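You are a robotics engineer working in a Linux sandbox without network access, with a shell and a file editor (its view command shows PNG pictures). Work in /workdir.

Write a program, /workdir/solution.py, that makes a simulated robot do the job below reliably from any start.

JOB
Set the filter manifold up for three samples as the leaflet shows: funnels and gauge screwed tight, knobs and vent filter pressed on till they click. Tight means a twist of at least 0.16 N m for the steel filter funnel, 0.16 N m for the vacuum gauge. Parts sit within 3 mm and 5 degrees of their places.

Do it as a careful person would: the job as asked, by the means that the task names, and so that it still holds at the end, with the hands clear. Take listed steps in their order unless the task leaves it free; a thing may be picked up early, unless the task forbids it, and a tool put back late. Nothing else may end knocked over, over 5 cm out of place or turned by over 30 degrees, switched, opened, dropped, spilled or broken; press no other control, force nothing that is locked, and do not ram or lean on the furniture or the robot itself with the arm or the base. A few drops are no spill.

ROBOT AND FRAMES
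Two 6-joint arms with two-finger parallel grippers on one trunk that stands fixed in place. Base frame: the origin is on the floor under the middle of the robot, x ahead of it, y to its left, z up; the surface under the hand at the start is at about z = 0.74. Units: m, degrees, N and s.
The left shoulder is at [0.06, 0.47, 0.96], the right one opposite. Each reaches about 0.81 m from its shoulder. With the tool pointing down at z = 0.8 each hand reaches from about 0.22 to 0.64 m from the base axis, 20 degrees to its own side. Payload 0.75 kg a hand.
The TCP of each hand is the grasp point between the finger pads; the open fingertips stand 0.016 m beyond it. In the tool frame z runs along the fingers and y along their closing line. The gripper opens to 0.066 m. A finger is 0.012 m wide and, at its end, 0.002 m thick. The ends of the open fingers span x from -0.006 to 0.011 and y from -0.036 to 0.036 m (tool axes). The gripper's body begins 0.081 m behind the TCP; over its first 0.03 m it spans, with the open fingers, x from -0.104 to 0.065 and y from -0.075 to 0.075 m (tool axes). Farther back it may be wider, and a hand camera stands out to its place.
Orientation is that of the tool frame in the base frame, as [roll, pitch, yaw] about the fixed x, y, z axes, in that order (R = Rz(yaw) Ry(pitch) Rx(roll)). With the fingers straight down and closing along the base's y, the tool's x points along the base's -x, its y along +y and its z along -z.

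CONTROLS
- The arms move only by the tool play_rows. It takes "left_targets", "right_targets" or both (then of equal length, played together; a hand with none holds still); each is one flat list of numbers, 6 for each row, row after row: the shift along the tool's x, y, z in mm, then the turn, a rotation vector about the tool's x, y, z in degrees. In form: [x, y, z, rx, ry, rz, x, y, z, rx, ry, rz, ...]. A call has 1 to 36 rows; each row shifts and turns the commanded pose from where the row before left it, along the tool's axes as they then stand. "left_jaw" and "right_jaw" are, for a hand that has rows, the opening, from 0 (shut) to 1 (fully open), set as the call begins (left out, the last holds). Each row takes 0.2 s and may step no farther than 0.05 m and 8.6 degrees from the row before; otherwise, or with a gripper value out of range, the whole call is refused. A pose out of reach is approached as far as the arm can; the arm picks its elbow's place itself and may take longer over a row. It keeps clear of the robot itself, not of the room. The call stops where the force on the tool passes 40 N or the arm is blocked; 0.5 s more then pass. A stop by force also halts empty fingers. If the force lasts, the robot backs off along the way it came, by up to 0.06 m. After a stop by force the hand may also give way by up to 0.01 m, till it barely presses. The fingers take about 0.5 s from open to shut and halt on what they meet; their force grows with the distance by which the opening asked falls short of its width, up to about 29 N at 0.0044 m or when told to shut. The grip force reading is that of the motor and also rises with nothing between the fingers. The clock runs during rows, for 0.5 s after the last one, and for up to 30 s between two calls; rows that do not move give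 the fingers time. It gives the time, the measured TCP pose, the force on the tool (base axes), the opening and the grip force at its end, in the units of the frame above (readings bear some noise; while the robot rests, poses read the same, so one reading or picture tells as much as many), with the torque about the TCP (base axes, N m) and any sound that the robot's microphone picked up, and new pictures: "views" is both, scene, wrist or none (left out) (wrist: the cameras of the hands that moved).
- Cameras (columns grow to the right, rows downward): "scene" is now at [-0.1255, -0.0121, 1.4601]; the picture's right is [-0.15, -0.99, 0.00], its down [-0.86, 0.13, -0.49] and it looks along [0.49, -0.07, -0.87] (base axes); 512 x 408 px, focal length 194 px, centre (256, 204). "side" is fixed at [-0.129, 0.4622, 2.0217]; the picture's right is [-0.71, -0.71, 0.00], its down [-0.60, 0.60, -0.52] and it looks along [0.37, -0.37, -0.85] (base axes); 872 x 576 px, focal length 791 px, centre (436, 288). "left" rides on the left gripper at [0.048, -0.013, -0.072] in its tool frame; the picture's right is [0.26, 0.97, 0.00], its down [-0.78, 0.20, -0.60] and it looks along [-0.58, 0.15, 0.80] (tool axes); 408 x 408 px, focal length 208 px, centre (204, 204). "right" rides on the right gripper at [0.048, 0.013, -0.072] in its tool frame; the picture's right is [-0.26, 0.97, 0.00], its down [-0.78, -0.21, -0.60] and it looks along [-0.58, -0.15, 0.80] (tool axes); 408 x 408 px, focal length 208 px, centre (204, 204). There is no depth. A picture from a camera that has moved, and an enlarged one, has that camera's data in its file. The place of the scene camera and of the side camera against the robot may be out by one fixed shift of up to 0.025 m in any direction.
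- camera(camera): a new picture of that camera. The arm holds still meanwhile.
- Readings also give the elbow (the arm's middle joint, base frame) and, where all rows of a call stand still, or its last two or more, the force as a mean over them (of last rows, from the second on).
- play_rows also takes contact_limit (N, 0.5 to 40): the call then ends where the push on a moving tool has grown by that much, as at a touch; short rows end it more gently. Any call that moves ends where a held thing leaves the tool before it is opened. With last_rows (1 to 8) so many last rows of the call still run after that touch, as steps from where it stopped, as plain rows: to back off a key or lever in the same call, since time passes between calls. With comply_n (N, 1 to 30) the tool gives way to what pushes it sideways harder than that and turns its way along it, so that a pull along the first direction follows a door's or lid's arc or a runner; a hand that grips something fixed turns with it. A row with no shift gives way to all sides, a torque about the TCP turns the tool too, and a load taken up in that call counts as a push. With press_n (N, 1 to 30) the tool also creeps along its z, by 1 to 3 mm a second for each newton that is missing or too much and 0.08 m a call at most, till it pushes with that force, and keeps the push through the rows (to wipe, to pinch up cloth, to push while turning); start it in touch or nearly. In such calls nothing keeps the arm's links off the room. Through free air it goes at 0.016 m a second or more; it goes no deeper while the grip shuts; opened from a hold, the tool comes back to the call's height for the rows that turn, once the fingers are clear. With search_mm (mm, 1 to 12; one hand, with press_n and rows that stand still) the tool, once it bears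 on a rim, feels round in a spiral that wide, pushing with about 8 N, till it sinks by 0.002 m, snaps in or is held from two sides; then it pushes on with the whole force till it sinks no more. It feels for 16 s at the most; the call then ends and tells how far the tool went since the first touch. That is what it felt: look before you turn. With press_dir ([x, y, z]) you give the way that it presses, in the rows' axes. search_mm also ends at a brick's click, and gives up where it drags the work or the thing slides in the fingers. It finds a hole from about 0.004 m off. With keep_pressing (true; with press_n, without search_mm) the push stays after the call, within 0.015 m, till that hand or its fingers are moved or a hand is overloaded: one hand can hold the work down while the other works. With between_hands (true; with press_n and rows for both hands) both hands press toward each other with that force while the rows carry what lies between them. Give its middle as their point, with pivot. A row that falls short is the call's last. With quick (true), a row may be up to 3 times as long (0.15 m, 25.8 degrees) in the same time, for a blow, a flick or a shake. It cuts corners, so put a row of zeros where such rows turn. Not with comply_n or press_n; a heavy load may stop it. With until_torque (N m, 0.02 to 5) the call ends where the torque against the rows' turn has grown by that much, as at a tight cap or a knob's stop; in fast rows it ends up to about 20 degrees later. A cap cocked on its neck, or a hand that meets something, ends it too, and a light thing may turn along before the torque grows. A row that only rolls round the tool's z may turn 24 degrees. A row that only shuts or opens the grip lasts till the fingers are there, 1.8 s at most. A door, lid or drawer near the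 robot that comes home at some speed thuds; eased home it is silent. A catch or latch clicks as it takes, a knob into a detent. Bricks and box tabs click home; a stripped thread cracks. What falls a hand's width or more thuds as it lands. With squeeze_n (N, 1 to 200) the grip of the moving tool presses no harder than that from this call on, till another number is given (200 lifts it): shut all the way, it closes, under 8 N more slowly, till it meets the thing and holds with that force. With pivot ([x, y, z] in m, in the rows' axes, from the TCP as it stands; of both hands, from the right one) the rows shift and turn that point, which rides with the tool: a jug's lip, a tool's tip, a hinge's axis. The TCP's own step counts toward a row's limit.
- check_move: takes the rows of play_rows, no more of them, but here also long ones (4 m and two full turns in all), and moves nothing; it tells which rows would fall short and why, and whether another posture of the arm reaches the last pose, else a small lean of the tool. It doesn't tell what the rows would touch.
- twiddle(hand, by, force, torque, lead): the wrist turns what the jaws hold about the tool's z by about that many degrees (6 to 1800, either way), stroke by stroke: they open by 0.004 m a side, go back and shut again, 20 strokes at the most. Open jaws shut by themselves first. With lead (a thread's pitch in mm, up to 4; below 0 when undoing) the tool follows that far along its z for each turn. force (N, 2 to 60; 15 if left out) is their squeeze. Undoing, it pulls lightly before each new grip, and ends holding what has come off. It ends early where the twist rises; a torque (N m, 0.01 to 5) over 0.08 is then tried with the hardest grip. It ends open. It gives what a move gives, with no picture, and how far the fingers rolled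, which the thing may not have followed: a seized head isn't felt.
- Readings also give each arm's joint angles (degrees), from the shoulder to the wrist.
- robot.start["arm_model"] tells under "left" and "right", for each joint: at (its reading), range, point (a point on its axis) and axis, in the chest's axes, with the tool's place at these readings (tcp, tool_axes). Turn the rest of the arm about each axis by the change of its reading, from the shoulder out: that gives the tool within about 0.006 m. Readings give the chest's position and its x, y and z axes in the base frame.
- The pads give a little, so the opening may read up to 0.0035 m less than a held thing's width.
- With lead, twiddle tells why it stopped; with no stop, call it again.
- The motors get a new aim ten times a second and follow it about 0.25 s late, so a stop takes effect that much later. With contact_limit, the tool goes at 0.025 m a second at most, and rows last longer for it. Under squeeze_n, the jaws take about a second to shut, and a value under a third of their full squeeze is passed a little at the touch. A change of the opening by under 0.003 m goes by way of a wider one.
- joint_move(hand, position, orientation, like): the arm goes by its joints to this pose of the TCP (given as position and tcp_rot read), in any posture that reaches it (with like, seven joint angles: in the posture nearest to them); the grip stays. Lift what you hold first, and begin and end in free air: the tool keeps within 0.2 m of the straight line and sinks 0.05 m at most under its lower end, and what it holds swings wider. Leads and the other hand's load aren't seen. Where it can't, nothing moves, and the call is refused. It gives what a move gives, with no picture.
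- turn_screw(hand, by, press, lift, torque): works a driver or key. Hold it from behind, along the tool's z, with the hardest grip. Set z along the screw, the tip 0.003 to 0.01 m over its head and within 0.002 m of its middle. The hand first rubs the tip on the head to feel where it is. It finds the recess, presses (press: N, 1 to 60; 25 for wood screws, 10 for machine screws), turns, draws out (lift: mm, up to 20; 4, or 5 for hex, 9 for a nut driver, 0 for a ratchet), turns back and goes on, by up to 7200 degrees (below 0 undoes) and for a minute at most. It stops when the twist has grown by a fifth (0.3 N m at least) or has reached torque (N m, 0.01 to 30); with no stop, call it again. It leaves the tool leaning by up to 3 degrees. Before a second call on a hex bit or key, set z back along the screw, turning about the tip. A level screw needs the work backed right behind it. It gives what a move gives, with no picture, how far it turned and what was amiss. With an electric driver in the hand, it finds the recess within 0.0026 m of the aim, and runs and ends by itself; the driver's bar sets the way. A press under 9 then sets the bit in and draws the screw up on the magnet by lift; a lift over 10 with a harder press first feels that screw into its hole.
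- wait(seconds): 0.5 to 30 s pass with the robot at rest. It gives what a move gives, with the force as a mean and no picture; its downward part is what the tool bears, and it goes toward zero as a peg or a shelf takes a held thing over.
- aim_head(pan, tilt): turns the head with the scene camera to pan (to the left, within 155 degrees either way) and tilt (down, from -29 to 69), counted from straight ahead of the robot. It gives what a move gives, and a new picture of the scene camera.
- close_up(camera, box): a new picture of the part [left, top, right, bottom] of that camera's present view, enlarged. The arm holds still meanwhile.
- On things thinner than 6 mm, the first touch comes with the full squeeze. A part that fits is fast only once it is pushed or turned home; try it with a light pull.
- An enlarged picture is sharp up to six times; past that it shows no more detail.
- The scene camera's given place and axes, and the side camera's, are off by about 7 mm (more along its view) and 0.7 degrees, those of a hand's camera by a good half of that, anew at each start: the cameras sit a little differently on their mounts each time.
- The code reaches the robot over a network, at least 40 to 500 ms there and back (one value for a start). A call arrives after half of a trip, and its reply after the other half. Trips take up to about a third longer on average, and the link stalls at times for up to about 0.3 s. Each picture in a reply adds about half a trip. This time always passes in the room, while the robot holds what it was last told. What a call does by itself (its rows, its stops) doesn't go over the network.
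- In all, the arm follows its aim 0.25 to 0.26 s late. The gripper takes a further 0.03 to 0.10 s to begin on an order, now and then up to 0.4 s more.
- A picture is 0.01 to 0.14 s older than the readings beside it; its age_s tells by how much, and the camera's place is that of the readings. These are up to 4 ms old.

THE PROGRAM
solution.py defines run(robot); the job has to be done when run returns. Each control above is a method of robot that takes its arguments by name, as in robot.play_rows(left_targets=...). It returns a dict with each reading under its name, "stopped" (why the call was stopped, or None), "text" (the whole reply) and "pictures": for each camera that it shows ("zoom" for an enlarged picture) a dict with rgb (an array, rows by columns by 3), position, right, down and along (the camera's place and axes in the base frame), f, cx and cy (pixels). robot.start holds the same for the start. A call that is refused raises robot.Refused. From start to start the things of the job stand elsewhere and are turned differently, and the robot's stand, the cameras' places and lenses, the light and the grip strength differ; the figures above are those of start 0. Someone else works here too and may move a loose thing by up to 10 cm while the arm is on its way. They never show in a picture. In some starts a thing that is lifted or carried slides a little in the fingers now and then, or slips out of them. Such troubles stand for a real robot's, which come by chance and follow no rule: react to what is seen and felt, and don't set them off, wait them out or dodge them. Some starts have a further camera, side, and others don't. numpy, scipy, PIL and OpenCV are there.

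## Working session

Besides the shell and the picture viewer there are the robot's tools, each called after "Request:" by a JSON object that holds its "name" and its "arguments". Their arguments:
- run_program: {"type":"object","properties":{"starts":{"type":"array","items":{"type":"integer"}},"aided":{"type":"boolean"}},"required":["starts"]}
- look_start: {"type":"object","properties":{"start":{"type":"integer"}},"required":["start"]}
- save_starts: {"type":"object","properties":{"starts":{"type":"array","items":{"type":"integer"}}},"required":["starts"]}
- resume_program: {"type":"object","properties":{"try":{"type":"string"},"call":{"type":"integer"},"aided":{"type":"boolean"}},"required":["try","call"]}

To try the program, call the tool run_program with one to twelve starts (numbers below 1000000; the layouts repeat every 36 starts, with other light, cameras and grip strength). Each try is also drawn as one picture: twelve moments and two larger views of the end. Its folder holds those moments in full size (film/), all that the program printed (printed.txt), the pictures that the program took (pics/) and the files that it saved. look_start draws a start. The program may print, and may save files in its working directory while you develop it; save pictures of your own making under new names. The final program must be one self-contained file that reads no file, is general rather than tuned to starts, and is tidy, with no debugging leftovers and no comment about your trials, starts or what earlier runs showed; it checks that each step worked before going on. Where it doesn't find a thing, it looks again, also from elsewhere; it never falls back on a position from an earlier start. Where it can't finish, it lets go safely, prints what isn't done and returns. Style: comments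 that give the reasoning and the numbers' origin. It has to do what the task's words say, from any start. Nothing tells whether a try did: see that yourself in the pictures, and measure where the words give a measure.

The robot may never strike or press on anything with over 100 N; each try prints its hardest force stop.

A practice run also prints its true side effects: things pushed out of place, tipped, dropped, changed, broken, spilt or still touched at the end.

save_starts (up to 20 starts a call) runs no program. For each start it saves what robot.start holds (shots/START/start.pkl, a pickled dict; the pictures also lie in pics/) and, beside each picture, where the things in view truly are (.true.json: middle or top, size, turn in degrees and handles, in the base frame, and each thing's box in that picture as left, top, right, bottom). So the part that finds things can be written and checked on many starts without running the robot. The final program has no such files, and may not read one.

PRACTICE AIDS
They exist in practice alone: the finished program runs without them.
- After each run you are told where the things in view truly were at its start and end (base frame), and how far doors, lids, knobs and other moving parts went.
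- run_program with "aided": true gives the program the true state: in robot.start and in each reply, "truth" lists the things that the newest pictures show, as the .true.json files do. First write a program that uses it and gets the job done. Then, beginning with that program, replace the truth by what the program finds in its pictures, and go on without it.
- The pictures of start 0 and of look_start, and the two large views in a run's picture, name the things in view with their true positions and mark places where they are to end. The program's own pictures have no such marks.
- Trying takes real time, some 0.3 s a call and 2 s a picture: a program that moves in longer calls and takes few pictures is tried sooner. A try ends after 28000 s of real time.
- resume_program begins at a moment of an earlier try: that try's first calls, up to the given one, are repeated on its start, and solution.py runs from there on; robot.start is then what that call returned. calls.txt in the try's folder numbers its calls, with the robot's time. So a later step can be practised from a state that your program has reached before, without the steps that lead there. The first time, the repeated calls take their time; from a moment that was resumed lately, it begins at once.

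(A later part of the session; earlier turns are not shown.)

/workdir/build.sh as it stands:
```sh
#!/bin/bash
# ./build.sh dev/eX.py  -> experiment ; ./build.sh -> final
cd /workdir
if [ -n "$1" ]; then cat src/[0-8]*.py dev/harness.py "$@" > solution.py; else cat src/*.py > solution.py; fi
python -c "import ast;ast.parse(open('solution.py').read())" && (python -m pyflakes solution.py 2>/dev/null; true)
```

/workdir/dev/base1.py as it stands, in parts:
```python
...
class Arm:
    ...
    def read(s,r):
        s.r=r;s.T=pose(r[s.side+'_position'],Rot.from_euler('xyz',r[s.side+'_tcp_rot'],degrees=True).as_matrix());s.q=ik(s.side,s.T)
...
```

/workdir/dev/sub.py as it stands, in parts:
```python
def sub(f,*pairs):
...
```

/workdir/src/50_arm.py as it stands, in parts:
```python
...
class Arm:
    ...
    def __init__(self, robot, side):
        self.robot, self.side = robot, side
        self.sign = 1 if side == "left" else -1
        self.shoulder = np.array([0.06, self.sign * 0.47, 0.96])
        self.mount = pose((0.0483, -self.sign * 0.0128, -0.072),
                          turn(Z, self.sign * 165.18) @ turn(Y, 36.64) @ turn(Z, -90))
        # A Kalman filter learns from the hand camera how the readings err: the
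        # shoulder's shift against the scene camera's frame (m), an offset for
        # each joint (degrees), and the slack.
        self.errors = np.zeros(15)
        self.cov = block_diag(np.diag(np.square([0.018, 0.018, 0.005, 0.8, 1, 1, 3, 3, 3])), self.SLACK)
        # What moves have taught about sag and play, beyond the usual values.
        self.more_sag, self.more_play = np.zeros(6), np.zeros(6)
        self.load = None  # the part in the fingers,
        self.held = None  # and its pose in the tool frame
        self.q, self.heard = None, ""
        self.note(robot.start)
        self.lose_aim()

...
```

```bash
cd /workdir && cat src/00_head.py src/10_geometry.py src/40_things.py src/60_bench.py src/65_plan.py
```

```text
"""Sets the filter manifold up."""

from collections import Counter, namedtuple
from functools import cached_property
from itertools import product

import cv2
import numpy as np
from numpy.linalg import norm
from scipy.linalg import block_diag
from scipy.spatial import ConvexHull
from scipy.spatial.distance import cdist
from scipy.spatial.transform import Rotation


# --------------------------------------------------------------------------
# Poses
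# --------------------------------------------------------------------------

MM = 0.001
X, Y, Z = np.eye(3)
HERE = np.eye(4)


def turn(axis, degrees):
    return cv2.Rodrigues(np.radians(degrees) * axis)[0]


def pose(position=(0, 0, 0), rotation=None):
    T = np.eye(4)
    T[:3, 3] = position
    if rotation is not None:
        T[:3, :3] = rotation
    return T


def inv(T):
    return pose(-T[:3, :3].T @ T[:3, 3], T[:3, :3].T)


def apply(T, points):
    return np.asarray(points) @ T[:3, :3].T + T[:3, 3]


def to_pose(step):
    """The pose of a step: three shifts (m) and a rotation vector (rad)."""
    return pose(step[:3], Rotation.from_rotvec(step[3:]).as_matrix())


def to_step(T):
    return np.r_[T[:3, 3], Rotation.from_matrix(T[:3, :3]).as_rotvec()]


def raised(T, height):
    return pose(Z * height) @ T


def unit(v):
    return v / (np.linalg.norm(v, axis=-1, keepdims=True) + 1e-12)


def lean(T):
    """Degrees between the z axis of a pose and that of its frame."""
    return np.degrees(np.arccos(np.clip(T[2, 2], -1, 1)))


def swing(a, b):
    """The least rotation that takes direction a to direction b."""
    axis = np.cross(a, b)
    return turn(unit(axis), np.degrees(np.arctan2(norm(axis), a @ b)))


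def carry(T):
    """Maps a small step in the frame T to the same step in T's parent."""
    A = np.zeros((6, 6))
    A[:3, :3] = A[3:, 3:] = T[:3, :3]
    A[:3, 3:] = np.cross(T[:3, 3], T[:3, :3].T).T
    return A


def spread(mm, degrees, about=None):
    """Covariance of a small step, from its deviations along/about the axes."""
    s = np.r_[np.ones(3) * mm * MM, np.ones(3) * np.radians(degrees)]
    A = np.eye(6) if about is None else carry(about)
    return A @ np.diag(s ** 2) @ A.T



# --------------------------------------------------------------------------
# The things of the job. Sizes (mm) are measured on their outlines.
# --------------------------------------------------------------------------

TABLE = 0.74


class Kind:
    """A kind of part, with its origin in the middle of its underside.
    tip: how high the fingertips stand when they hold it; width: the grip there.
    paint: rings (radius, height, colour) by which it is told from the others."""

    def __init__(self, name, profile, circles, tip, width, paint, fixing="laid", turns=0):
        self.name, self.tip, self.width = name, tip * MM, width * MM
        self.paint, self.fixing, self.turns = paint, fixing, turns
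        self.shape = [Turned(profile, circles)]
        self.radius, self.height = np.max(profile, 0) * MM


KNOB = Kind("valve knob", [(11.3, 0), (11.7, 17.5)], [],
            tip=3, width=24, paint=[(3, 18, "yellow"), (8, 18, "yellow")], fixing="pressed")
GAUGE = Kind("vacuum gauge", [(7, 0), (7, 14), (21.8, 14), (21.8, 29.6), (19.2, 31.2)], [],
             tip=7, width=44, paint=[(8, 31.2, "white"), (16, 31.2, "white"), (21.8, 25, "black")], fixing="screwed", turns=3)
VENT = Kind("vent filter", [(7.6, 0), (7.6, 12), (16, 12), (16, 20), (3.6, 20), (3.6, 28)], [],
            tip=7, width=32, paint=[(7, 20, "white"), (13, 20, "white")], fixing="pressed")
SUPPORT = Kind("filter support", [(22, 0), (22, 9), (18, 9), (18, 12), (16.75, 13)], [],
               tip=1.5, width=44, paint=[(5, 13, "grey"), (14, 13, "grey")])
HOLDER = Kind("membrane holder", [(22, 0), (22, 11)], [(18.6, 11)],
              tip=2.5, width=44, paint=[(20.3, 11, "green"), (9, 11, "white")])
RING = Kind("seal ring", [(17.5, 0), (17.5, 3.9), (22, 3.9), (22, 11)], [(13.7, 11)],
            tip=5, width=44, paint=[(16, 11, "red"), (20, 11, "red")])
FUNNEL = Kind("funnel", [(28.5, 0), (28.5, 17.3), (28.3, 38.2), (22.4, 43.7), (28, 79), (28, 92)], [(25.1, 92)],
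              tip=68, width=56, paint=[(16, 92, "black"), (28.5, 8, "black")], fixing="screwed", turns=2)
LID = Kind("funnel lid", [(22, 0), (22, 5), (28, 5), (28, 8.3), (7.35, 10.4), (8.3, 24.5), (7.1, 26)], [],
           tip=13, width=16, paint=[(4, 26, "black"), (17, 9.5, "steel")])
KINDS = (KNOB, GAUGE, VENT, SUPPORT, HOLDER, RING, FUNNEL, LID)

# The manifold's origin is on the table under its middle station; its valves
# point to -x and its hose nipple to -y.
STATIONS = (95, 0, -95)
DISC_TOP, VALVE_X, VALVE_TOP, PORT_Y, PORT_TOP = 66, -56, 40, 163, 58


def manifold_shape():
    shape = [Turned([(15, -187), (15, 187)], at=(0, 0, 30), axis=Y, ends=False)]
    for y in STATIONS:
        disc = [(23.7, -15.5), (23.7, 0), (7, 0)]
        shape += [Turned(disc + [(7, 4.1), (6, 5.1)], disc + [(3.8, 5.1)], (0, y, DISC_TOP), ends=False),
                  Turned([(11, -24), (11, 0), (4, 0), (4, 8.6)], at=(VALVE_X, y, VALVE_TOP)),
                  Turned([(5.6, VALVE_X), (5.6, 0)], at=(0, y, 31.5), axis=X, ends=False)]
    foot = [(-68, 4), (-68, 15.4), (-22, 51.5), (22, 51.5), (68, 15.4), (68, 4)]
    lines = [(k + i, k + (i + 1) % 6) for k in (0, 6) for i in range(6)] + [(i, i + 6) for i in range(6)]
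    for side, radius, height in ((1, 3.1, 9), (-1, 4, 7)):
        shape += [Turned([(10, -27.5), (10, 0), (radius, 0), (radius, height)], at=(0, side * PORT_Y, PORT_TOP)),
                  Block([(x, side * y, z) for y in (187, 202.4) for x, z in foot], lines)]
    return shape


MANIFOLD = manifold_shape()


def fingers(opening):
    """The two wedge-shaped fingers in the tool frame, each with its wider root."""
    wedge = [(9.14, 0, 16.25), (-0.91, 0, 16), (8.86, 2.17, 16.25), (-25.96, 6.8, -55),
             (20.46, 25.52, -40), (20.09, 5.36, -40), (-25.96, 20, -55)]
    root = [(x, y, z) for y in (6.5, 28) for x, z in ((20, -40), (27, -48), (27, -56), (-26, -56))]
    out = Y * (opening / MM / 2 + 0.23)
    return [Block((corners + out) * (1, side, 1), lines) for side in (1, -1)
            for corners, lines in ((wedge, [(0, 1), (1, 3), (2, 4), (0, 5)]), (root, []))]


# --------------------------------------------------------------------------
# What stands where
# --------------------------------------------------------------------------

class Trouble(Exception):
    """A step did not work; it may be tried again."""


class Part:
    def __init__(self, kind, T):
        self.kind, self.pose = kind, T


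# pose: in the manifold's frame; entry: how far above it the part first meets
# what takes it; thread: how far above it the part rests before it is turned.
Seat = namedtuple("Seat", "kind pose entry thread")


def leaflet_steps():
    """The seats, step by step in the leaflet's order."""
    def seats(kind, x, ys, z, entry, thread=0):
        return [Seat(kind, pose(np.array([x, y, z]) * MM), entry * MM, thread * MM) for y in ys]

    return [seats(KNOB, VALVE_X, STATIONS, VALVE_TOP, 9.5),
            seats(GAUGE, 0, [PORT_Y], PORT_TOP, 10, 4) + seats(VENT, 0, [-PORT_Y], PORT_TOP, 8),
            seats(SUPPORT, 0, STATIONS, DISC_TOP, 5.5),
            seats(HOLDER, 0, STATIONS, DISC_TOP + 9, 4),
            seats(RING, 0, STATIONS, DISC_TOP + 16, 4),
            seats(FUNNEL, 0, STATIONS, DISC_TOP - 8, 35, 6),
            seats(LID, 0, STATIONS, DISC_TOP + 78, 6)]


class Bench:
    """The table's contents, in the frame of the scene camera's first look."""

    def __init__(self, robot):
        self.robot = robot
        self.manifold = self.camera = self.overview = None
        self.loose, self.filled, self.walls = [], [], np.zeros((0, 2))

    def assembly(self):
        """The manifold and what is on it, in its own frame."""
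        return [(MANIFOLD, HERE)] + [(seat.kind.shape, seat.pose) for seat in self.filled]

    def fixed_things(self):
        return [(shape, self.manifold @ T) for shape, T in self.assembly()]

    def loose_things(self, but=None):
        return [(part.kind.shape, part.pose) for part in self.loose if part is not but]

    def close_up(self, corners):
        at = self.overview.project(apply(inv(self.overview.told), corners))
        box = np.r_[np.maximum(at.min(0), 0), np.minimum(at.max(0), self.overview.size)]
        return View(self.robot.close_up(camera="scene", box=box.astype(int).tolist())["pictures"]["zoom"])

    def close_ups(self):
        """Six close-ups that cover the arms' reach."""
        return [self.close_up(list(product((x, x + 0.3), (y, y + 0.46), (TABLE, TABLE + 0.06))))
                for x in (0.15, 0.45) for y in (0.02, -0.44, -0.9)]

    def locate(self):
        """Finds the manifold, with the head turned anew for each further look."""
        for pan, tilt in ((-15, 55), (-25, 48), (-5, 62)):
            self.overview = View(self.robot.aim_head(pan=pan, tilt=tilt)["pictures"]["scene"])
            views = self.close_ups()
            if found := find_manifold(views):
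                self.manifold, self.camera = found
                found = self.sightings(views, self.camera)
                self.take_stock(found)
                self.walls = self.find_walls(views[3:])
                return found
        raise Trouble("the manifold is not in sight")

    def wanted(self):
        return Counter(s.kind for step in leaflet_steps() for s in step) - Counter(s.kind for s in self.filled)

    def sightings(self, views, camera):
        return [s for view in views for s in sightings(view, camera, self.wanted(), self.fixed_things())]

    def take_stock(self, found):
        """Makes the best sightings the loose parts; tells which are not seen for sure."""
        best = best_sightings(found, self.wanted(), self.fixed_things(), 0.3)
        self.loose = [Part(s.kind, s.pose) for s in best]
        return self.wanted() - Counter(s.kind for s in best if s.score > 0.38)

    def find_walls(self, views):
        """The outlines, on the table, of the pale things at the back: leaflet, bottles, box."""
        points = [np.zeros((0, 3))]
        for view in views:
            pale = cv2.morphologyEx(np.uint8(view.rgb.min(2) > 150), cv2.MORPH_CLOSE, np.ones((7, 7)))
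            for contour in cv2.findContours(pale, cv2.RETR_EXTERNAL, cv2.CHAIN_APPROX_NONE)[0]:
                if cv2.contourArea(contour) > 800:
                    points.append([on_table(view, self.camera, pixel) for pixel in contour[::8, 0]])
        points = np.vstack(points)
        points = points[(points[:, 0] > self.manifold[0, 3] + 0.12) & (points[:, 0] < 0.92)]
        ours = hidden_by(self.fixed_things() + self.loose_things(), self.camera[:3, 3], points, 6 * MM)
        return np.unique((points[~ours, :2] / 0.01).round(), axis=0) * 0.01

    def posts(self, but=None):
        """All that is in the way, as upright cylinders: x, y, radius, top."""
        own = [(0, y, 16, 46) for y in range(-215, 200, 20)]
        own += [(x, y, 11, top) for y in (-195, 195) for x, top in zip(range(-60, 61, 20), (28, 44, 52, 52, 52, 44, 28))]
        own += [(0, y, 11, PORT_TOP + 10) for y in (-PORT_Y, PORT_Y)]
        own += [post for y in STATIONS for post in ((0, y, 24, DISC_TOP + 3), (VALVE_X, y, 12, VALVE_TOP + 10))]
        own = np.array(own) * MM
        tops, radii = [apply(self.manifold, own[:, [0, 1, 3]])], [own[:, 2]]
        parts = [Part(seat.kind, self.manifold @ seat.pose) for seat in self.filled]
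        for part in parts + [part for part in self.loose if part is not but]:
            tops.append([apply(part.pose, Z * part.kind.height)])
            radii.append([part.kind.radius])
        tops.append(np.c_[self.walls, np.full(len(self.walls), TABLE + 0.27)])
        radii.append(np.full(len(self.walls), 5 * MM))
        tops = np.vstack(tops)
        return np.c_[tops[:, :2], np.concatenate(radii), tops[:, 2]]



# --------------------------------------------------------------------------
# Choosing grips and ways that touch nothing
# --------------------------------------------------------------------------

# The plate that the arms stand on ends so far ahead of a shoulder, beyond it and below it.
PLATE = (0.12, 0.13, 0.127)


def hand_points(opening):
    """Points on the hand's outside, in the tool frame, as side views of it show it."""
    points = []
    for z in np.linspace(16, -54, 8):
        back = (16 - z) / 70
        for x in np.linspace(-1 - 26 * back, 9 + 22 * back, 2 + int(3 * back)):
            points += [(x, side * (opening / MM / 2 + y), z) for side in (1, -1) for y in (6 * back, 2 + 27 * back)]
    rail, camera = ((-27, 27), (-76, 76), (-95, -58)), ((40, 68), (-25, 25), (-90, -62))
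    bracket, wrist = ((-105, -45), (-30, 30), (-125, -81)), ((-38, 38), (-38, 38), (-225, -125))
    for box in (rail, camera, bracket, wrist):
        grid = np.array(list(product(*[np.linspace(a, b, 2 + (b - a) // 25) for a, b in box])))
        points += [p for p in grid if any(value in ends for value, ends in zip(p, box))]
    return np.array(points) * MM


def bulk(kind, held):
    """Points on a held part, in the tool frame."""
    return apply(held, np.vstack([circle(kind.radius, z, 10) for z in (0, kind.height / 2, kind.height)]))


def plate_gap(arm, cloud):
    return ((cloud - arm.shoulder - arm.errors[:3]) * (1, arm.sign, 1) - np.array(PLATE) * (1, 1, -1)).max(1).min()


def clearance(arm, q, points, posts):
    """The least gap between the things around and the forearm or these points of the tool."""
    tool = arm.true_pose(q)
    elbow = arm.shoulder + arm.errors[:3] + turn(Z, q[0]) @ turn(Y, q[1]) @ UPPER_ARM
    forearm = np.linspace(apply(tool, -Z * HAND), elbow, 12) - Z * 0.035
    cloud = np.vstack([apply(tool, points), forearm])
    # Only the fingers may come near the table.
    gaps = [cloud[:len(points)][points[:, 2] < -0.05, 2].min() - TABLE, plate_gap(arm, cloud), 0.05]
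    low, high = cloud.min(0) - 0.08, cloud.max(0) + 0.08
    posts = posts[np.all((posts[:, :2] > low[:2]) & (posts[:, :2] < high[:2]), axis=1) & (posts[:, 3] > low[2] + 0.03)]
    if len(posts):
        gaps.append(np.maximum(cdist(cloud[:, :2], posts[:, :2]) - posts[:, 2], cloud[:, 2:] - posts[:, 3]).min())
    return min(gaps)


def grip_pose(kind, tilt):
    """A part in the tool frame, gripped with the tool tilted about its closing line."""
    # Flat parts lie in the middle of the fingertips, screwed ones on the wrist's axis.
    point = np.array([0.5, 0, 2] if kind.fixing == "screwed" else [4, 0, 13]) * MM
    R = turn(Y, -tilt) @ DOWN
    tips = (np.array([(-1, 0, 16), (9, 0, 16)]) * MM - point) @ R.T
    return inv(pose(Z * (kind.tip - tips[:, 2].min()) - R @ point, R))


def open_for(kind):
    return min(0.066, kind.width + 0.016)


def tool_for(place, yaw, held):
    """The tool's pose when the part that it holds is at a place, turned by yaw about its axis."""
    return place @ pose(rotation=turn(Z, yaw)) @ inv(held)


# A tilted tool reaches farther. Below zero, the camera is on its upper side.
TILTS = (0, 12, 22, 30, 37, 48, 60, -22, -33)
Grip = namedtuple("Grip", "cost arm tilt yaw")


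def cheapest(options):
    return min(options, key=lambda option: option[0], default=None)


def grips(arms, kind, place, posts, rise, tilts=TILTS):
    """All ways in which a hand can come down from so high on a part at this place."""
    points = hand_points(open_for(kind))
    posts = posts[norm(posts[:, :2] - place[:2, 3], axis=1) > 5 * MM]
    found = []
    for arm, tilt in product(arms, tilts):
        held = grip_pose(kind, tilt)
        for yaw in range(-180, 180, 15):
            tool = tool_for(place, yaw, held)
            q = arm.joints(tool)
            if in_range(q) and in_range(high := arm.joints(raised(tool, rise))):
                gap = min(clearance(arm, q, points, posts), plate_gap(arm, apply(raised(tool, rise), points)) + 5 * MM)
                if gap > 3 * MM:
                    # A nearly straight elbow leaves no reach for corrections.
                    stretch = max(0, 40 - min(q[2], high[2])) / 7
                    cost = 0.04 / min(gap, 0.025) + stretch + (q[5] / 150) ** 4 + (tilt / 22) ** 2
                    found.append(Grip(cost, arm, tilt, yaw))
    return found


def transfers(takes, puts):
    """(cost, take, put) for each arm and tilt that can do both."""
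    found = []
    for way in {g[1:3] for g in takes} & {g[1:3] for g in puts}:
        take, put = [cheapest(g for g in some if g[1:3] == way) for some in (takes, puts)]
        found.append((take.cost + put.cost, take, put))
    return found


def stroke(found, grip):
    """The lowest and the highest yaw to which the hand can turn from this grip."""
    yaws = {g.yaw % 360 for g in found if g[1:3] == grip[1:3]}
    return [next((yaw for yaw in range(grip.yaw, grip.yaw + 23 * step, step) if (yaw + step) % 360 not in yaws), grip.yaw)
            for step in (-15, 15)]


def lifted(arm, q, height):
    """The joints on the way up to a height: straight, but drawn in as far as the
    reach demands and leaning away from the edge of the plate."""
    tool, path = arm.true_pose(q), []
    inward = unit((arm.shoulder - tool[:3, 3]) * (1, 1, 0))
    count = 1 + int(max(0, height - tool[2, 3]) / 0.01)
    for z in np.linspace(tool[2, 3], max(height, tool[2, 3]), count + 1)[1:]:
        if z > TABLE + 0.05 and plate_gap(arm, tool[None, :3, 3]) < 0.045:
            tool[0, 3] += z - tool[2, 3]
        tool[2, 3] = z
        while arm.joints(tool)[2] < min(q[2], 32) - 0.5:
            tool[:3, 3] += inward * 0.5 * MM
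        # Of the roll's two readings beyond a half turn, the one that goes on from here.
        path.append(np.clip(q + (arm.joints(tool) - q + 180) % 360 - 180, *JOINT_RANGE))
    return path


def route(arm, goal, opening, posts):
    """Up, across and down to the goal joints, no higher than it takes to clear all by 25 mm."""
    points = hand_points(max(opening, arm.opening))
    if arm.load:
        points = np.vstack([points, bulk(arm.load.kind, arm.held)])
    # A wall beside either end can't be got away from by rising.
    walls = posts[posts[:, 3] > TABLE + 0.25]
    wanted = min(0.025, *[max(clearance(arm, q, points, walls) - 2 * MM, 8 * MM) for q in (arm.q, goal)])
    best = (-np.inf, None)
    for height in max(arm.tool[2, 3] + 0.025, arm.true_pose(goal)[2, 3]) + np.arange(0, 0.2, 0.015):
        up, down = lifted(arm, arm.q, height), lifted(arm, goal, height)
        across = down[-1] - up[-1]
        shares = np.linspace(0, 1, 5 + int(abs(across)[:3].max() / 2.5 + abs(across[5]) / 12))[:, None]
        # With the arm drawn in on the way, it passes in front of what is too tall to cross.
        for drawn_in in (0, 15, 30):
            bow = np.sin(np.pi * shares) * drawn_in * (0, -1, 1.5, 0, -0.5, 0)
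            middle = np.clip(up[-1] + shares * across + bow, *JOINT_RANGE)
            gap = min(clearance(arm, q, points, posts) for q in middle)
            if gap > best[0] + MM or gap >= wanted:
                best = (gap, [*up, *middle[1:-1], *down[::-1], goal])
            if gap >= wanted:
                return best[1]
    return best[1]
```

```bash
cd /workdir && cat src/20_shapes.py src/30_vision.py src/45_finding.py; cat s.sh p.sh dev/sub.py dev/lg.py
```

```text
# --------------------------------------------------------------------------
# Shapes: what their edges look like from a point, and what they hide
# --------------------------------------------------------------------------

class Turned:
    """A turned body. Its profile and its further circles (bores, steps) are
    lists of (radius, height) in mm; the profile runs from bottom to top."""

    def __init__(self, profile, circles=(), at=(0, 0, 0), axis=Z, ends=True):
        self.profile = np.array(profile) * MM
        self.circles = np.array((list(profile) if ends else []) + list(circles)) * MM
        self.frame = pose(np.array(at) * MM, swing(Z, axis))
        self.walls = [(a, b) for a, b in zip(self.profile, self.profile[1:]) if b[1] > a[1]]

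    def edges(self, eye, gap):
        """Points on the circles and the two flanks, with their directions."""
        eye = apply(inv(self.frame), eye)
        points, ways = [], []
        for r, z in self.circles:
            a = np.linspace(0, 2 * np.pi, max(10, int(2 * np.pi * r / gap)), endpoint=False)
            points.append(np.c_[r * np.cos(a), r * np.sin(a), z + 0 * a])
            ways.append(np.c_[-np.sin(a), np.cos(a), 0 * a])
        for (r0, z0), (r1, z1) in self.walls:
            graze = (r0 + (r1 - r0) * (eye[2] - z0) / (z1 - z0)) / (norm(eye[:2]) + 1e-9)
            if abs(graze) < 0.95:
                for side in (-1, 1):
                    a = np.arctan2(eye[1], eye[0]) + side * np.arccos(graze)
                    out = np.array([np.cos(a), np.sin(a), 0])
                    p, w = along_line(out * r0 + Z * z0, out * r1 + Z * z1, gap)
                    points.append(p)
                    ways.append(w)
        if not points:
            return np.zeros((0, 3)), np.zeros((0, 3))
        return apply(self.frame, np.vstack(points)), np.vstack(ways) @ self.frame[:3, :3].T

    def hides(self, eye, points, margin):
        """Which sight lines pass through the body, grown by the margin."""
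        back = inv(self.frame)
        eye = apply(back, eye)
        d = apply(back, points) - eye
        dz = np.where(abs(d[:, 2]) < 1e-9, 1e-9, d[:, 2])
        hidden = np.zeros(len(d), bool)
        bottom, top = self.profile[0, 1], self.profile[-1, 1]
        for (r0, z0), (r1, z1) in self.walls:
            low = z0 - (margin if z0 == bottom else -0.05 * MM)
            high = z1 + (margin if z1 == top else -0.05 * MM)
            ta, tb = (low - eye[2]) / dz, (high - eye[2]) / dz
            t0, t1 = np.maximum(np.minimum(ta, tb), 0), np.minimum(np.maximum(ta, tb), 1)
            slope = (r1 - r0) / (z1 - z0)
            r = r0 + margin + slope * (eye[2] - z0)
            # Inside the wall's cone, a t^2 + 2 b t + c is below zero.
            a = d[:, 0] ** 2 + d[:, 1] ** 2 - (slope * dz) ** 2
            b = d[:, :2] @ eye[:2] - r * slope * dz
            c = eye[:2] @ eye[:2] - r * r
            for t in (t0, t1, np.clip(-b / np.maximum(a, 1e-12), t0, t1)):
                hidden |= (t0 < t1) & (a * t * t + 2 * b * t + c < 0)
        return hidden


class Block:
    """The convex hull of some corners (mm); lines names the pairs of corners
    whose edges show well."""

    def __init__(self, corners, lines=()):
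        self.corners = np.array(corners) * MM
        self.lines = lines
        self.faces = np.unique(ConvexHull(self.corners).equations.round(6), axis=0)

    def edges(self, eye, gap):
        parts = [along_line(self.corners[i], self.corners[j], gap) for i, j in self.lines]
        parts.append((np.zeros((0, 3)), np.zeros((0, 3))))
        return np.vstack([p for p, _ in parts]), np.vstack([w for _, w in parts])

    def hides(self, eye, points, margin):
        outside = self.faces[:, :3] @ eye + self.faces[:, 3] - margin
        rate = (points - eye) @ self.faces[:, :3].T
        t = -outside / np.where(abs(rate) < 1e-12, 1e-12, rate)
        return np.where(rate < 0, t, 0).max(1, initial=0) < np.where(rate >= 0, t, 1).min(1, initial=1)


def along_line(a, b, gap):
    n = int(norm(b - a) / gap)
    t = (np.arange(n)[:, None] + 0.5) / max(n, 1)
    return a + t * (b - a), np.tile(unit(b - a), (n, 1))


def hidden_by(things, eye, points, margin):
    """things is a list of (shape, pose); a shape is a list of bodies."""
    hidden = np.zeros(len(points), bool)
    for shape, T in things:
        back = inv(T)
        own_eye, own = apply(back, eye), apply(back, points)
        for body in shape:
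            hidden |= body.hides(own_eye, own, margin)
    return hidden


def visible_edges(things, eye, gap):
    points, ways = [], []
    for shape, T in things:
        for body in shape:
            p, w = body.edges(apply(inv(T), eye), gap)
            points.append(apply(T, p))
            ways.append(w @ T[:3, :3].T)
    points, ways = np.vstack(points), np.vstack(ways)
    # Shrunk a little, so that no body hides its own outline.
    seen = ~hidden_by(things, eye, points, -0.15 * MM)
    return points[seen], ways[seen]


# --------------------------------------------------------------------------
# Fitting shapes to the edges in a picture
# --------------------------------------------------------------------------

# Bounds on red less green and on blue less green, both over the brightness, and
# on the brightness: wide enough for shade, glare and a colour cast.
COLOURS = {
    "yellow": ((-0.12, -1, 70), (0.3, -0.13, 255)),
    "red": ((0.3, -0.2, 60), (1, 0.15, 255)),
    "green": ((-1, -1, 40), (-0.2, -0.1, 255)),
    "white": ((-0.1, -0.12, 150), (0.1, 0.1, 255)),
    "grey": ((-0.1, -0.1, 80), (0.1, 0.09, 235)),
    "black": ((-0.2, -0.12, 0), (0.15, 0.18, 105)),
    "steel": ((-0.3, -0.12, 85), (0.1, 0.19, 255)),
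    "table": ((-0.3, 0.17, 45), (-0.02, 0.5, 255)),
}


class View:
    """A picture with its pinhole model and its colour gradients."""

    def __init__(self, picture):
        self.rgb = np.asarray(picture["rgb"])
        self.f = picture["f"]
        # Pixel centres lie half a pixel inside the corner that cx, cy count from.
        self.centre = np.array([picture["cx"], picture["cy"]]) - 0.5
        self.size = np.array(self.rgb.shape[1::-1])
        axes = np.c_[picture["right"], picture["down"], picture["along"]]
        self.told = pose(picture["position"], Rotation.from_matrix(axes).as_matrix())
        # The square root gives edges in the shade as much say as those in the glare.
        tone = cv2.GaussianBlur(np.sqrt(self.rgb.astype(np.float32) + 10), (0, 0), 0.8)
        self.gx = cv2.Scharr(tone, cv2.CV_32F, 1, 0) / 32
        self.gy = cv2.Scharr(tone, cv2.CV_32F, 0, 1) / 32
        self.power = (self.gx ** 2 + self.gy ** 2).sum(2)
        # Most pixels are on no edge, so the median gradient is the grain.
        self.faint = max(0.2, 2.5 * float(np.sqrt(np.median(self.power))))

    @cached_property
    def colours(self):
        r, g, b = cv2.split(cv2.GaussianBlur(self.rgb.astype(np.float32), (0, 0), 0.7))
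        bright = np.maximum(r, np.maximum(g, b)).clip(0, 255)
        shade = np.dstack([(r - g) / (bright + 20), (b - g) / (bright + 20), bright])
        return {name: cv2.inRange(shade, *bounds) / np.float32(255) for name, bounds in COLOURS.items()}

    def project(self, points):
        return points[..., :2] / np.maximum(points[..., 2:], 1e-3) * self.f + self.centre

    def ray(self, pixel):
        return np.r_[(np.asarray(pixel) - self.centre) / self.f, 1]

    def shows(self, pixels, border=2):
        return np.all((pixels > border) & (pixels < self.size - 1 - border), axis=-1)

    def trace(self, T, points, ways):
        """Pixels of edge points at the pose T, and the edges' normals there."""
        at = self.project(apply(T, points))
        way = unit(self.project(apply(T, points + ways * 1e-4)) - at)
        return at, np.c_[-way[:, 1], way[:, 0]]

    def edge_offsets(self, at, normals, reach):
        """How far along each normal the likeliest edge lies; nan for none."""
        steps = np.arange(-reach - 1, reach + 1.01, 0.5)
        grid = at[:, None] + normals[:, None] * steps[:, None]
        gx, gy = sample(self.gx, grid), sample(self.gy, grid)
        nx, ny = normals[:, 0, None, None], normals[:, 1, None, None]
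        across = norm(gx * nx + gy * ny, axis=2)
        along = norm(gy * nx - gx * ny, axis=2)[:, 2:-2]
        mid = across[:, 2:-2]
        peak = ((mid >= across[:, 1:-3]) & (mid > across[:, 3:-1])
                & (mid > self.faint) & (along < 0.6 * mid))
        worth = peak * mid / (mid + 2 * self.faint) * np.exp(-(steps[2:-2] / reach) ** 2)
        i, k = np.arange(len(at)), worth.argmax(1) + 2
        a, b, c = across[i, k - 2], across[i, k], across[i, k + 2]
        fine = np.clip(0.5 * (c - a) / np.maximum(2 * b - a - c, 1e-6), -0.5, 0.5)
        return np.where(peak.any(1), steps[k] + fine, np.nan)

    @cached_property
    def field(self):
        """Edge directions as doubled angles, so that dark-to-light and
        light-to-dark count alike: polished steel shows both."""
        scale = 1 / (self.power + (2 * self.faint) ** 2)
        field = np.dstack([(self.gx ** 2 - self.gy ** 2).sum(2) * scale,
                           2 * (self.gx * self.gy).sum(2) * scale])
        # Less its surroundings: the broad sheen along a tube is no edge.
        return cv2.GaussianBlur(field, (0, 0), 1.2) - 0.8 * cv2.GaussianBlur(field, (0, 0), 5)

    def shift_scores(self, at, normals, reach):
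        """How well the points lie on like edges, for each shift within reach."""
        pad = cv2.split(cv2.copyMakeBorder(self.field, *[reach] * 4, cv2.BORDER_CONSTANT))
        n = 2 * reach + 1
        score = np.zeros((n, n), np.float32)
        inside = self.shows(at)
        for (u, v), (x, y) in zip(np.rint(at[inside]).astype(int), normals[inside].tolist()):
            score += pad[0][v:v + n, u:u + n] * (x * x - y * y)
            score += pad[1][v:v + n, u:u + n] * (2 * x * y)
        return score / len(at)


def sample(image, pixels):
    return cv2.remap(image, pixels.astype(np.float32), None, cv2.INTER_LINEAR,
                     borderMode=cv2.BORDER_REPLICATE)


def peaks(score, apart, count):
    """The highest local maxima, as ((column, row), value)."""
    rows, cols = np.nonzero(score == cv2.dilate(score, np.ones((2 * apart + 1,) * 2, np.uint8)))
    order = np.argsort(-score[rows, cols])[:count]
    return [(np.array([cols[i], rows[i]]), float(score[rows[i], cols[i]])) for i in order]


# T: the things' frame in the camera's; cov: its covariance in the things'
# frame; share: the part of their visible edges that was found; count: how many
# edge points that is; surprise: deviations between the guess and the fit.
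Fit = namedtuple("Fit", "T cov share count surprise")


def outline(view, things, T, screens=(), pixels=3.0):
    """Edge points of the things that the view should show, pixels apart.
    screens are other things, posed in the camera's frame, that may be in the way."""
    eye = inv(T)[:3, 3]
    near = min(norm(apply(P, body.frame[:3, 3]) - eye) if isinstance(body, Turned)
               else norm(apply(P, body.corners[0]) - eye)
               for shape, P in things for body in shape)
    points, ways = visible_edges(things, eye, max(0.5 * MM, pixels * near / view.f))
    ahead = apply(T, points)
    keep = (ahead[:, 2] > 0.015) & view.shows(view.project(ahead))
    keep[keep] = ~hidden_by(screens, np.zeros(3), ahead[keep], 1.2 * MM)
    return points[keep], ways[keep]


def refine(view, points, ways, T, guess, cov, reaches):
    """Gauss-Newton on the distances to the nearest edges, held by the guess."""
    hold = np.linalg.inv(cov)
    # Neighbouring points err alike, so that a whole outline is worth about 40
    # independent readings of 0.35 px.
    worth = min(1.0, 40 / len(points)) / 0.35 ** 2
    for reach in reaches:
        at, normals = view.trace(T, points, ways)
        miss = view.edge_offsets(at, normals, reach)
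        found = np.isfinite(miss)
        miss, p, n = miss[found], points[found], normals[found]
        c = apply(T, p)
        push = np.c_[n, -(n * c[:, :2]).sum(1) / c[:, 2]] * (view.f / c[:, 2:]) @ T[:3, :3]
        J = np.c_[push, np.cross(p, push)]
        off = to_step(inv(guess) @ T)
        step = np.zeros(6)
        for _ in range(4):
            w = worth / (1 + ((miss - J @ step) / (0.4 * reach)) ** 2) ** 2
            info = hold + J.T @ (J * w[:, None])
            step = np.linalg.solve(info, J.T @ (w * miss) - hold @ off)
        T = T @ to_pose(step)
    count = int((abs(miss - J @ step) < 0.8).sum())
    off = to_step(inv(guess) @ T)
    return Fit(T, np.linalg.inv(info), count / len(points), count, np.sqrt(off @ hold @ off))


def fit(view, things, guess, cov, screens=(), tries=0):
    """The pose near the guess at which the things' edges lie on the picture's.
    With tries, so many poses drawn from the covariance are slid over the picture
    first, and the best of them compete."""
    nothing = Fit(guess, cov, 0.0, 0, 0.0)
    points, ways = outline(view, things, guess, screens, 5.0)
    if len(points) < 8:
        return nothing
    starts = [guess]
    if tries:
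        middle = points.mean(0)
        at = view.project(apply(guess, middle))
        J = np.array([view.project(apply(guess @ to_pose(e * 1e-5), middle)) - at
                      for e in np.eye(6)]).T / 1e-5
        scatter = J @ cov @ J.T
        reach = int(np.clip(3 * np.sqrt(scatter.diagonal().max()), 6, 60))
        # A shift in the picture is made by the step that the covariance finds cheapest.
        gain = cov @ J.T @ np.linalg.inv(scatter)
        draws = np.random.default_rng(0).standard_normal((tries, 6)) @ np.linalg.cholesky(cov).T
        draws[0] = 0
        slid = []
        for step in draws - draws @ (gain @ J).T:
            score = view.shift_scores(*view.trace(guess @ to_pose(step), points, ways), reach)
            slid += [(value, guess @ to_pose(step + gain @ (spot - reach)))
                     for spot, value in peaks(score, 4, 2)]
        starts += [T for _, T in sorted(slid, key=lambda s: -s[0])[:2 + tries // 6]]
    rough = [refine(view, points, ways, T, guess, cov, (6, 5, 4, 3, 2.5)) for T in starts]
    best = max(rough, key=lambda r: r.share - 0.002 * r.surprise ** 2)
    points, ways = outline(view, things, best.T, screens)
    if len(points) < 8:
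        return nothing
    return refine(view, points, ways, best.T, guess, cov, (4, 3, 2.5, 2, 2))



# --------------------------------------------------------------------------
# Finding things on the table, in any camera's picture
# --------------------------------------------------------------------------

def sliding(mm, degrees=0.01):
    """Covariance of a thing that stands level at a known height."""
    return spread(np.array([mm, mm, 0.3]), np.array([0.1, 0.1, degrees]))


def circle(radius, height, count=24):
    a = np.linspace(0, 2 * np.pi, count, endpoint=False)
    return np.c_[radius * np.cos(a), radius * np.sin(a), np.full(count, height)]


def on_table(view, camera, pixel):
    way = camera[:3, :3] @ view.ray(pixel)
    return camera[:3, 3] + way * (TABLE - camera[2, 3]) / min(way[2], -0.2)


def paint_share(view, kind, T, screens):
    """How much of its least well matched colour a part at T shows; None if it is hidden."""
    shares = []
    for radius, height, colour in kind.paint:
        points = circle(radius * MM, height * MM)
        points = apply(T, points[~hidden_by([(kind.shape, HERE)], inv(T)[:3, 3], points, -0.3 * MM)])
        at = view.project(points)
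        at = at[view.shows(at) & ~hidden_by(screens, np.zeros(3), points, MM)]
        if len(at) >= 6:
            shares.append(sample(view.colours[colour], at[None]).mean())
        elif not shares:
            return None
    return min(shares)


def likely_places(view, camera, kind):
    """Where the table, seen from above, has the colours of this kind with blue around."""
    cell = 2.5 * MM
    corners = np.array([on_table(view, camera, view.size * (u, v)) for u in (0, 1) for v in (0, 1)])
    low, high = np.maximum(corners.min(0)[:2], (0.1, -1.0)), np.minimum(corners.max(0)[:2], (0.85, 0.6))
    if np.any(high - low < 0.05):
        return []
    grid = np.dstack(np.meshgrid(*[np.arange(a, b, cell) for a, b in zip(low, high)], TABLE))

    def share(radius, height, colour):
        at = view.project(apply(inv(camera), grid + Z * height))
        n = int(radius / cell) + 1
        kernel = np.maximum(1 - abs(np.hypot(*np.mgrid[-n:n + 1, -n:n + 1]) - radius / cell), 0)
        return cv2.filter2D(sample(view.colours[colour], at) * view.shows(at), -1, kernel / kernel.sum())

    score = np.sqrt(share(kind.radius + 8 * MM, 0, "table").clip(0))
    for radius, height, colour in kind.paint:
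        # Of a ring on the side wall, less than half is ever in sight.
        most = 0.4 if radius * MM >= kind.radius else 1
        score *= np.minimum(share(radius * MM, height * MM, colour) / most, 1)
    return [grid[row, col] for (col, row), value in peaks(score, 5, 5) if value > 0.06]


Sighting = namedtuple("Sighting", "score kind pose view camera")


def sightings(view, camera, kinds, known):
    """All that may be a part of these kinds standing on the table.
    known: the things, with their poses, whose places are known already."""
    screens = [(shape, inv(camera) @ T) for shape, T in known]
    found = []
    for kind in kinds:
        for place in likely_places(view, camera, kind):
            guess = inv(camera) @ pose(place)
            if paint_share(view, kind, guess, screens):
                f = fit(view, [(kind.shape, HERE)], guess, sliding(4), screens, tries=1)
                whole = len(visible_edges([(kind.shape, HERE)], inv(f.T)[:3, 3], 3 * norm(f.T[:3, 3]) / view.f)[0])
                edges = np.sqrt(f.share * f.count / whole)
                place = (camera @ f.T)[:3, 3] * (1, 1, 0) + Z * TABLE
                score = edges * np.sqrt(paint_share(view, kind, f.T, screens) or 0)
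                found.append(Sighting(score, kind, pose(place), view, camera))
    return found


def best_sightings(found, wanted, known, least):
    """Takes the best of the sightings that don't contradict one another;
    wanted tells how many of each kind."""
    taken = []
    for s in sorted(found, key=lambda s: -s.score):
        if s.score < least or sum(t.kind is s.kind for t in taken) >= wanted[s.kind]:
            continue
        others = known + [(t.kind.shape, t.pose) for t in taken]
        screens = [(shape, inv(s.camera) @ T) for shape, T in others]
        apart = all(norm(T[:2, 3] - s.pose[:2, 3]) > s.kind.radius + 0.01 for _, T in others)
        if apart and paint_share(s.view, s.kind, inv(s.camera) @ s.pose, screens):
            taken.append(s)
    return taken


def find_manifold(views):
    """The manifold's pose and the scene camera's, corrected so that the manifold
    stands level on the table; None if no picture shows it."""
    rough = []
    for view in views:
        for u, v in product((0.3, 0.5, 0.7), (0.15, 0.38, 0.62, 0.85)):
            middle = view.size * (u, v)
            guess = inv(view.told) @ pose(on_table(view, view.told, middle))
            points, ways = outline(view, [(MANIFOLD, HERE)], guess, pixels=10)
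            for yaw in range(-12, 13, 3):
                score = view.shift_scores(*view.trace(guess @ pose(rotation=turn(Z, yaw)), points, ways), 60)
                (spot, value), = peaks(score, 4, 1)
                place = on_table(view, view.told, middle + spot - 60)
                rough.append((value * len(points), view, pose(place, turn(Z, yaw))))
    fits = []
    for _, view, T in sorted(rough, key=lambda r: -r[0])[:5]:
        guess = inv(view.told) @ T
        cov = spread(15, 0.7, inv(guess)) + sliding(15, 2)
        fits.append(fit(view, [(MANIFOLD, HERE)], guess, cov, tries=40))
    best = max(fits, key=lambda f: f.count * f.share)
    if best.share < 0.55:
        return None
    T = views[0].told @ best.T
    level = pose((*T[:2, 3], TABLE), swing(T[:3, 2], Z) @ T[:3, :3])
    return level, level @ inv(best.T)

#!/bin/bash
# summary of a batch
for d in /workdir/runs/$1_*; do echo "=== $(basename $d)"; grep -v '^$' $d/printed.txt | tr -s ' ' | sed 's/\[ /[/g' | grep -Ev "fit |PLAN|LOWERED|PRESSED|SCREWED|TIGHT\? True|heard: snap$|${3:-zzzz}" | cut -c1-${2:-230} | head -${4:-25}; done
#!/bin/bash
d=$(ls -d /workdir/runs/${1:-*}* | tail -1); grep -v '^$' $d/printed.txt | tr -s ' ' | sed 's/\[ /[/g' | cut -c1-${2:-330}
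def sub(f,*pairs):
    f='/workdir/'+f;s=open(f).read()
    for a,b in pairs:
        if isinstance(a,tuple):
            i=s.index(a[0]);j=s.index(a[1],i) if a[1] else len(s);s=s[:i]+b+s[j:];continue
        assert a in s,(f,a)
        s=s.replace(a,b)
    open(f,'w').write(s)
from lib import *
np.set_printoptions(precision=1)
LOG,DATA=pickle.load(open(glob.glob('/workdir/runs/%s/log.pkl'%sys.argv[1])[0],'rb'))
side=sys.argv[4] if len(sys.argv)>4 else 'right'
for i in range(int(sys.argv[2]),min(len(LOG),int(sys.argv[3]))+1):
    n,kw,r=LOG[i-1]
    if 't' not in r: continue
    o={k.replace(side+'_',''):(round(v,2) if isinstance(v,float) else v) for k,v in kw.items() if not isinstance(v,list) and k!='hand'}
    print(i,n[:4],len(kw.get(side+'_targets',[]))//6,o or '',(np.array(r[side+'_position'])*1e3).round(1).tolist(),'q5 %.0f'%r[side+'_joint angles'][6],'w %.1f'%(r[side+'_grip_width']*1e3),'F',np.round(r[side+'_wrist_force']).astype(int).tolist(),'Mz',r[side+'_ft_torque'][2],'STOP' if r['stopped'] else '',r.get('heard',''))
```

```bash
cd /workdir && python - <<'E'
exec(open('dev/sub.py').read())
sub('src/50_arm.py',("""        self.held = None  # and its pose in the tool frame
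""","""        self.held = None  # its pose in the tool frame,
        self.tilt = None  # and the tool's tilt when it was taken
"""))
E
./build.sh dev/e7.py
```

```text
(no output)
```

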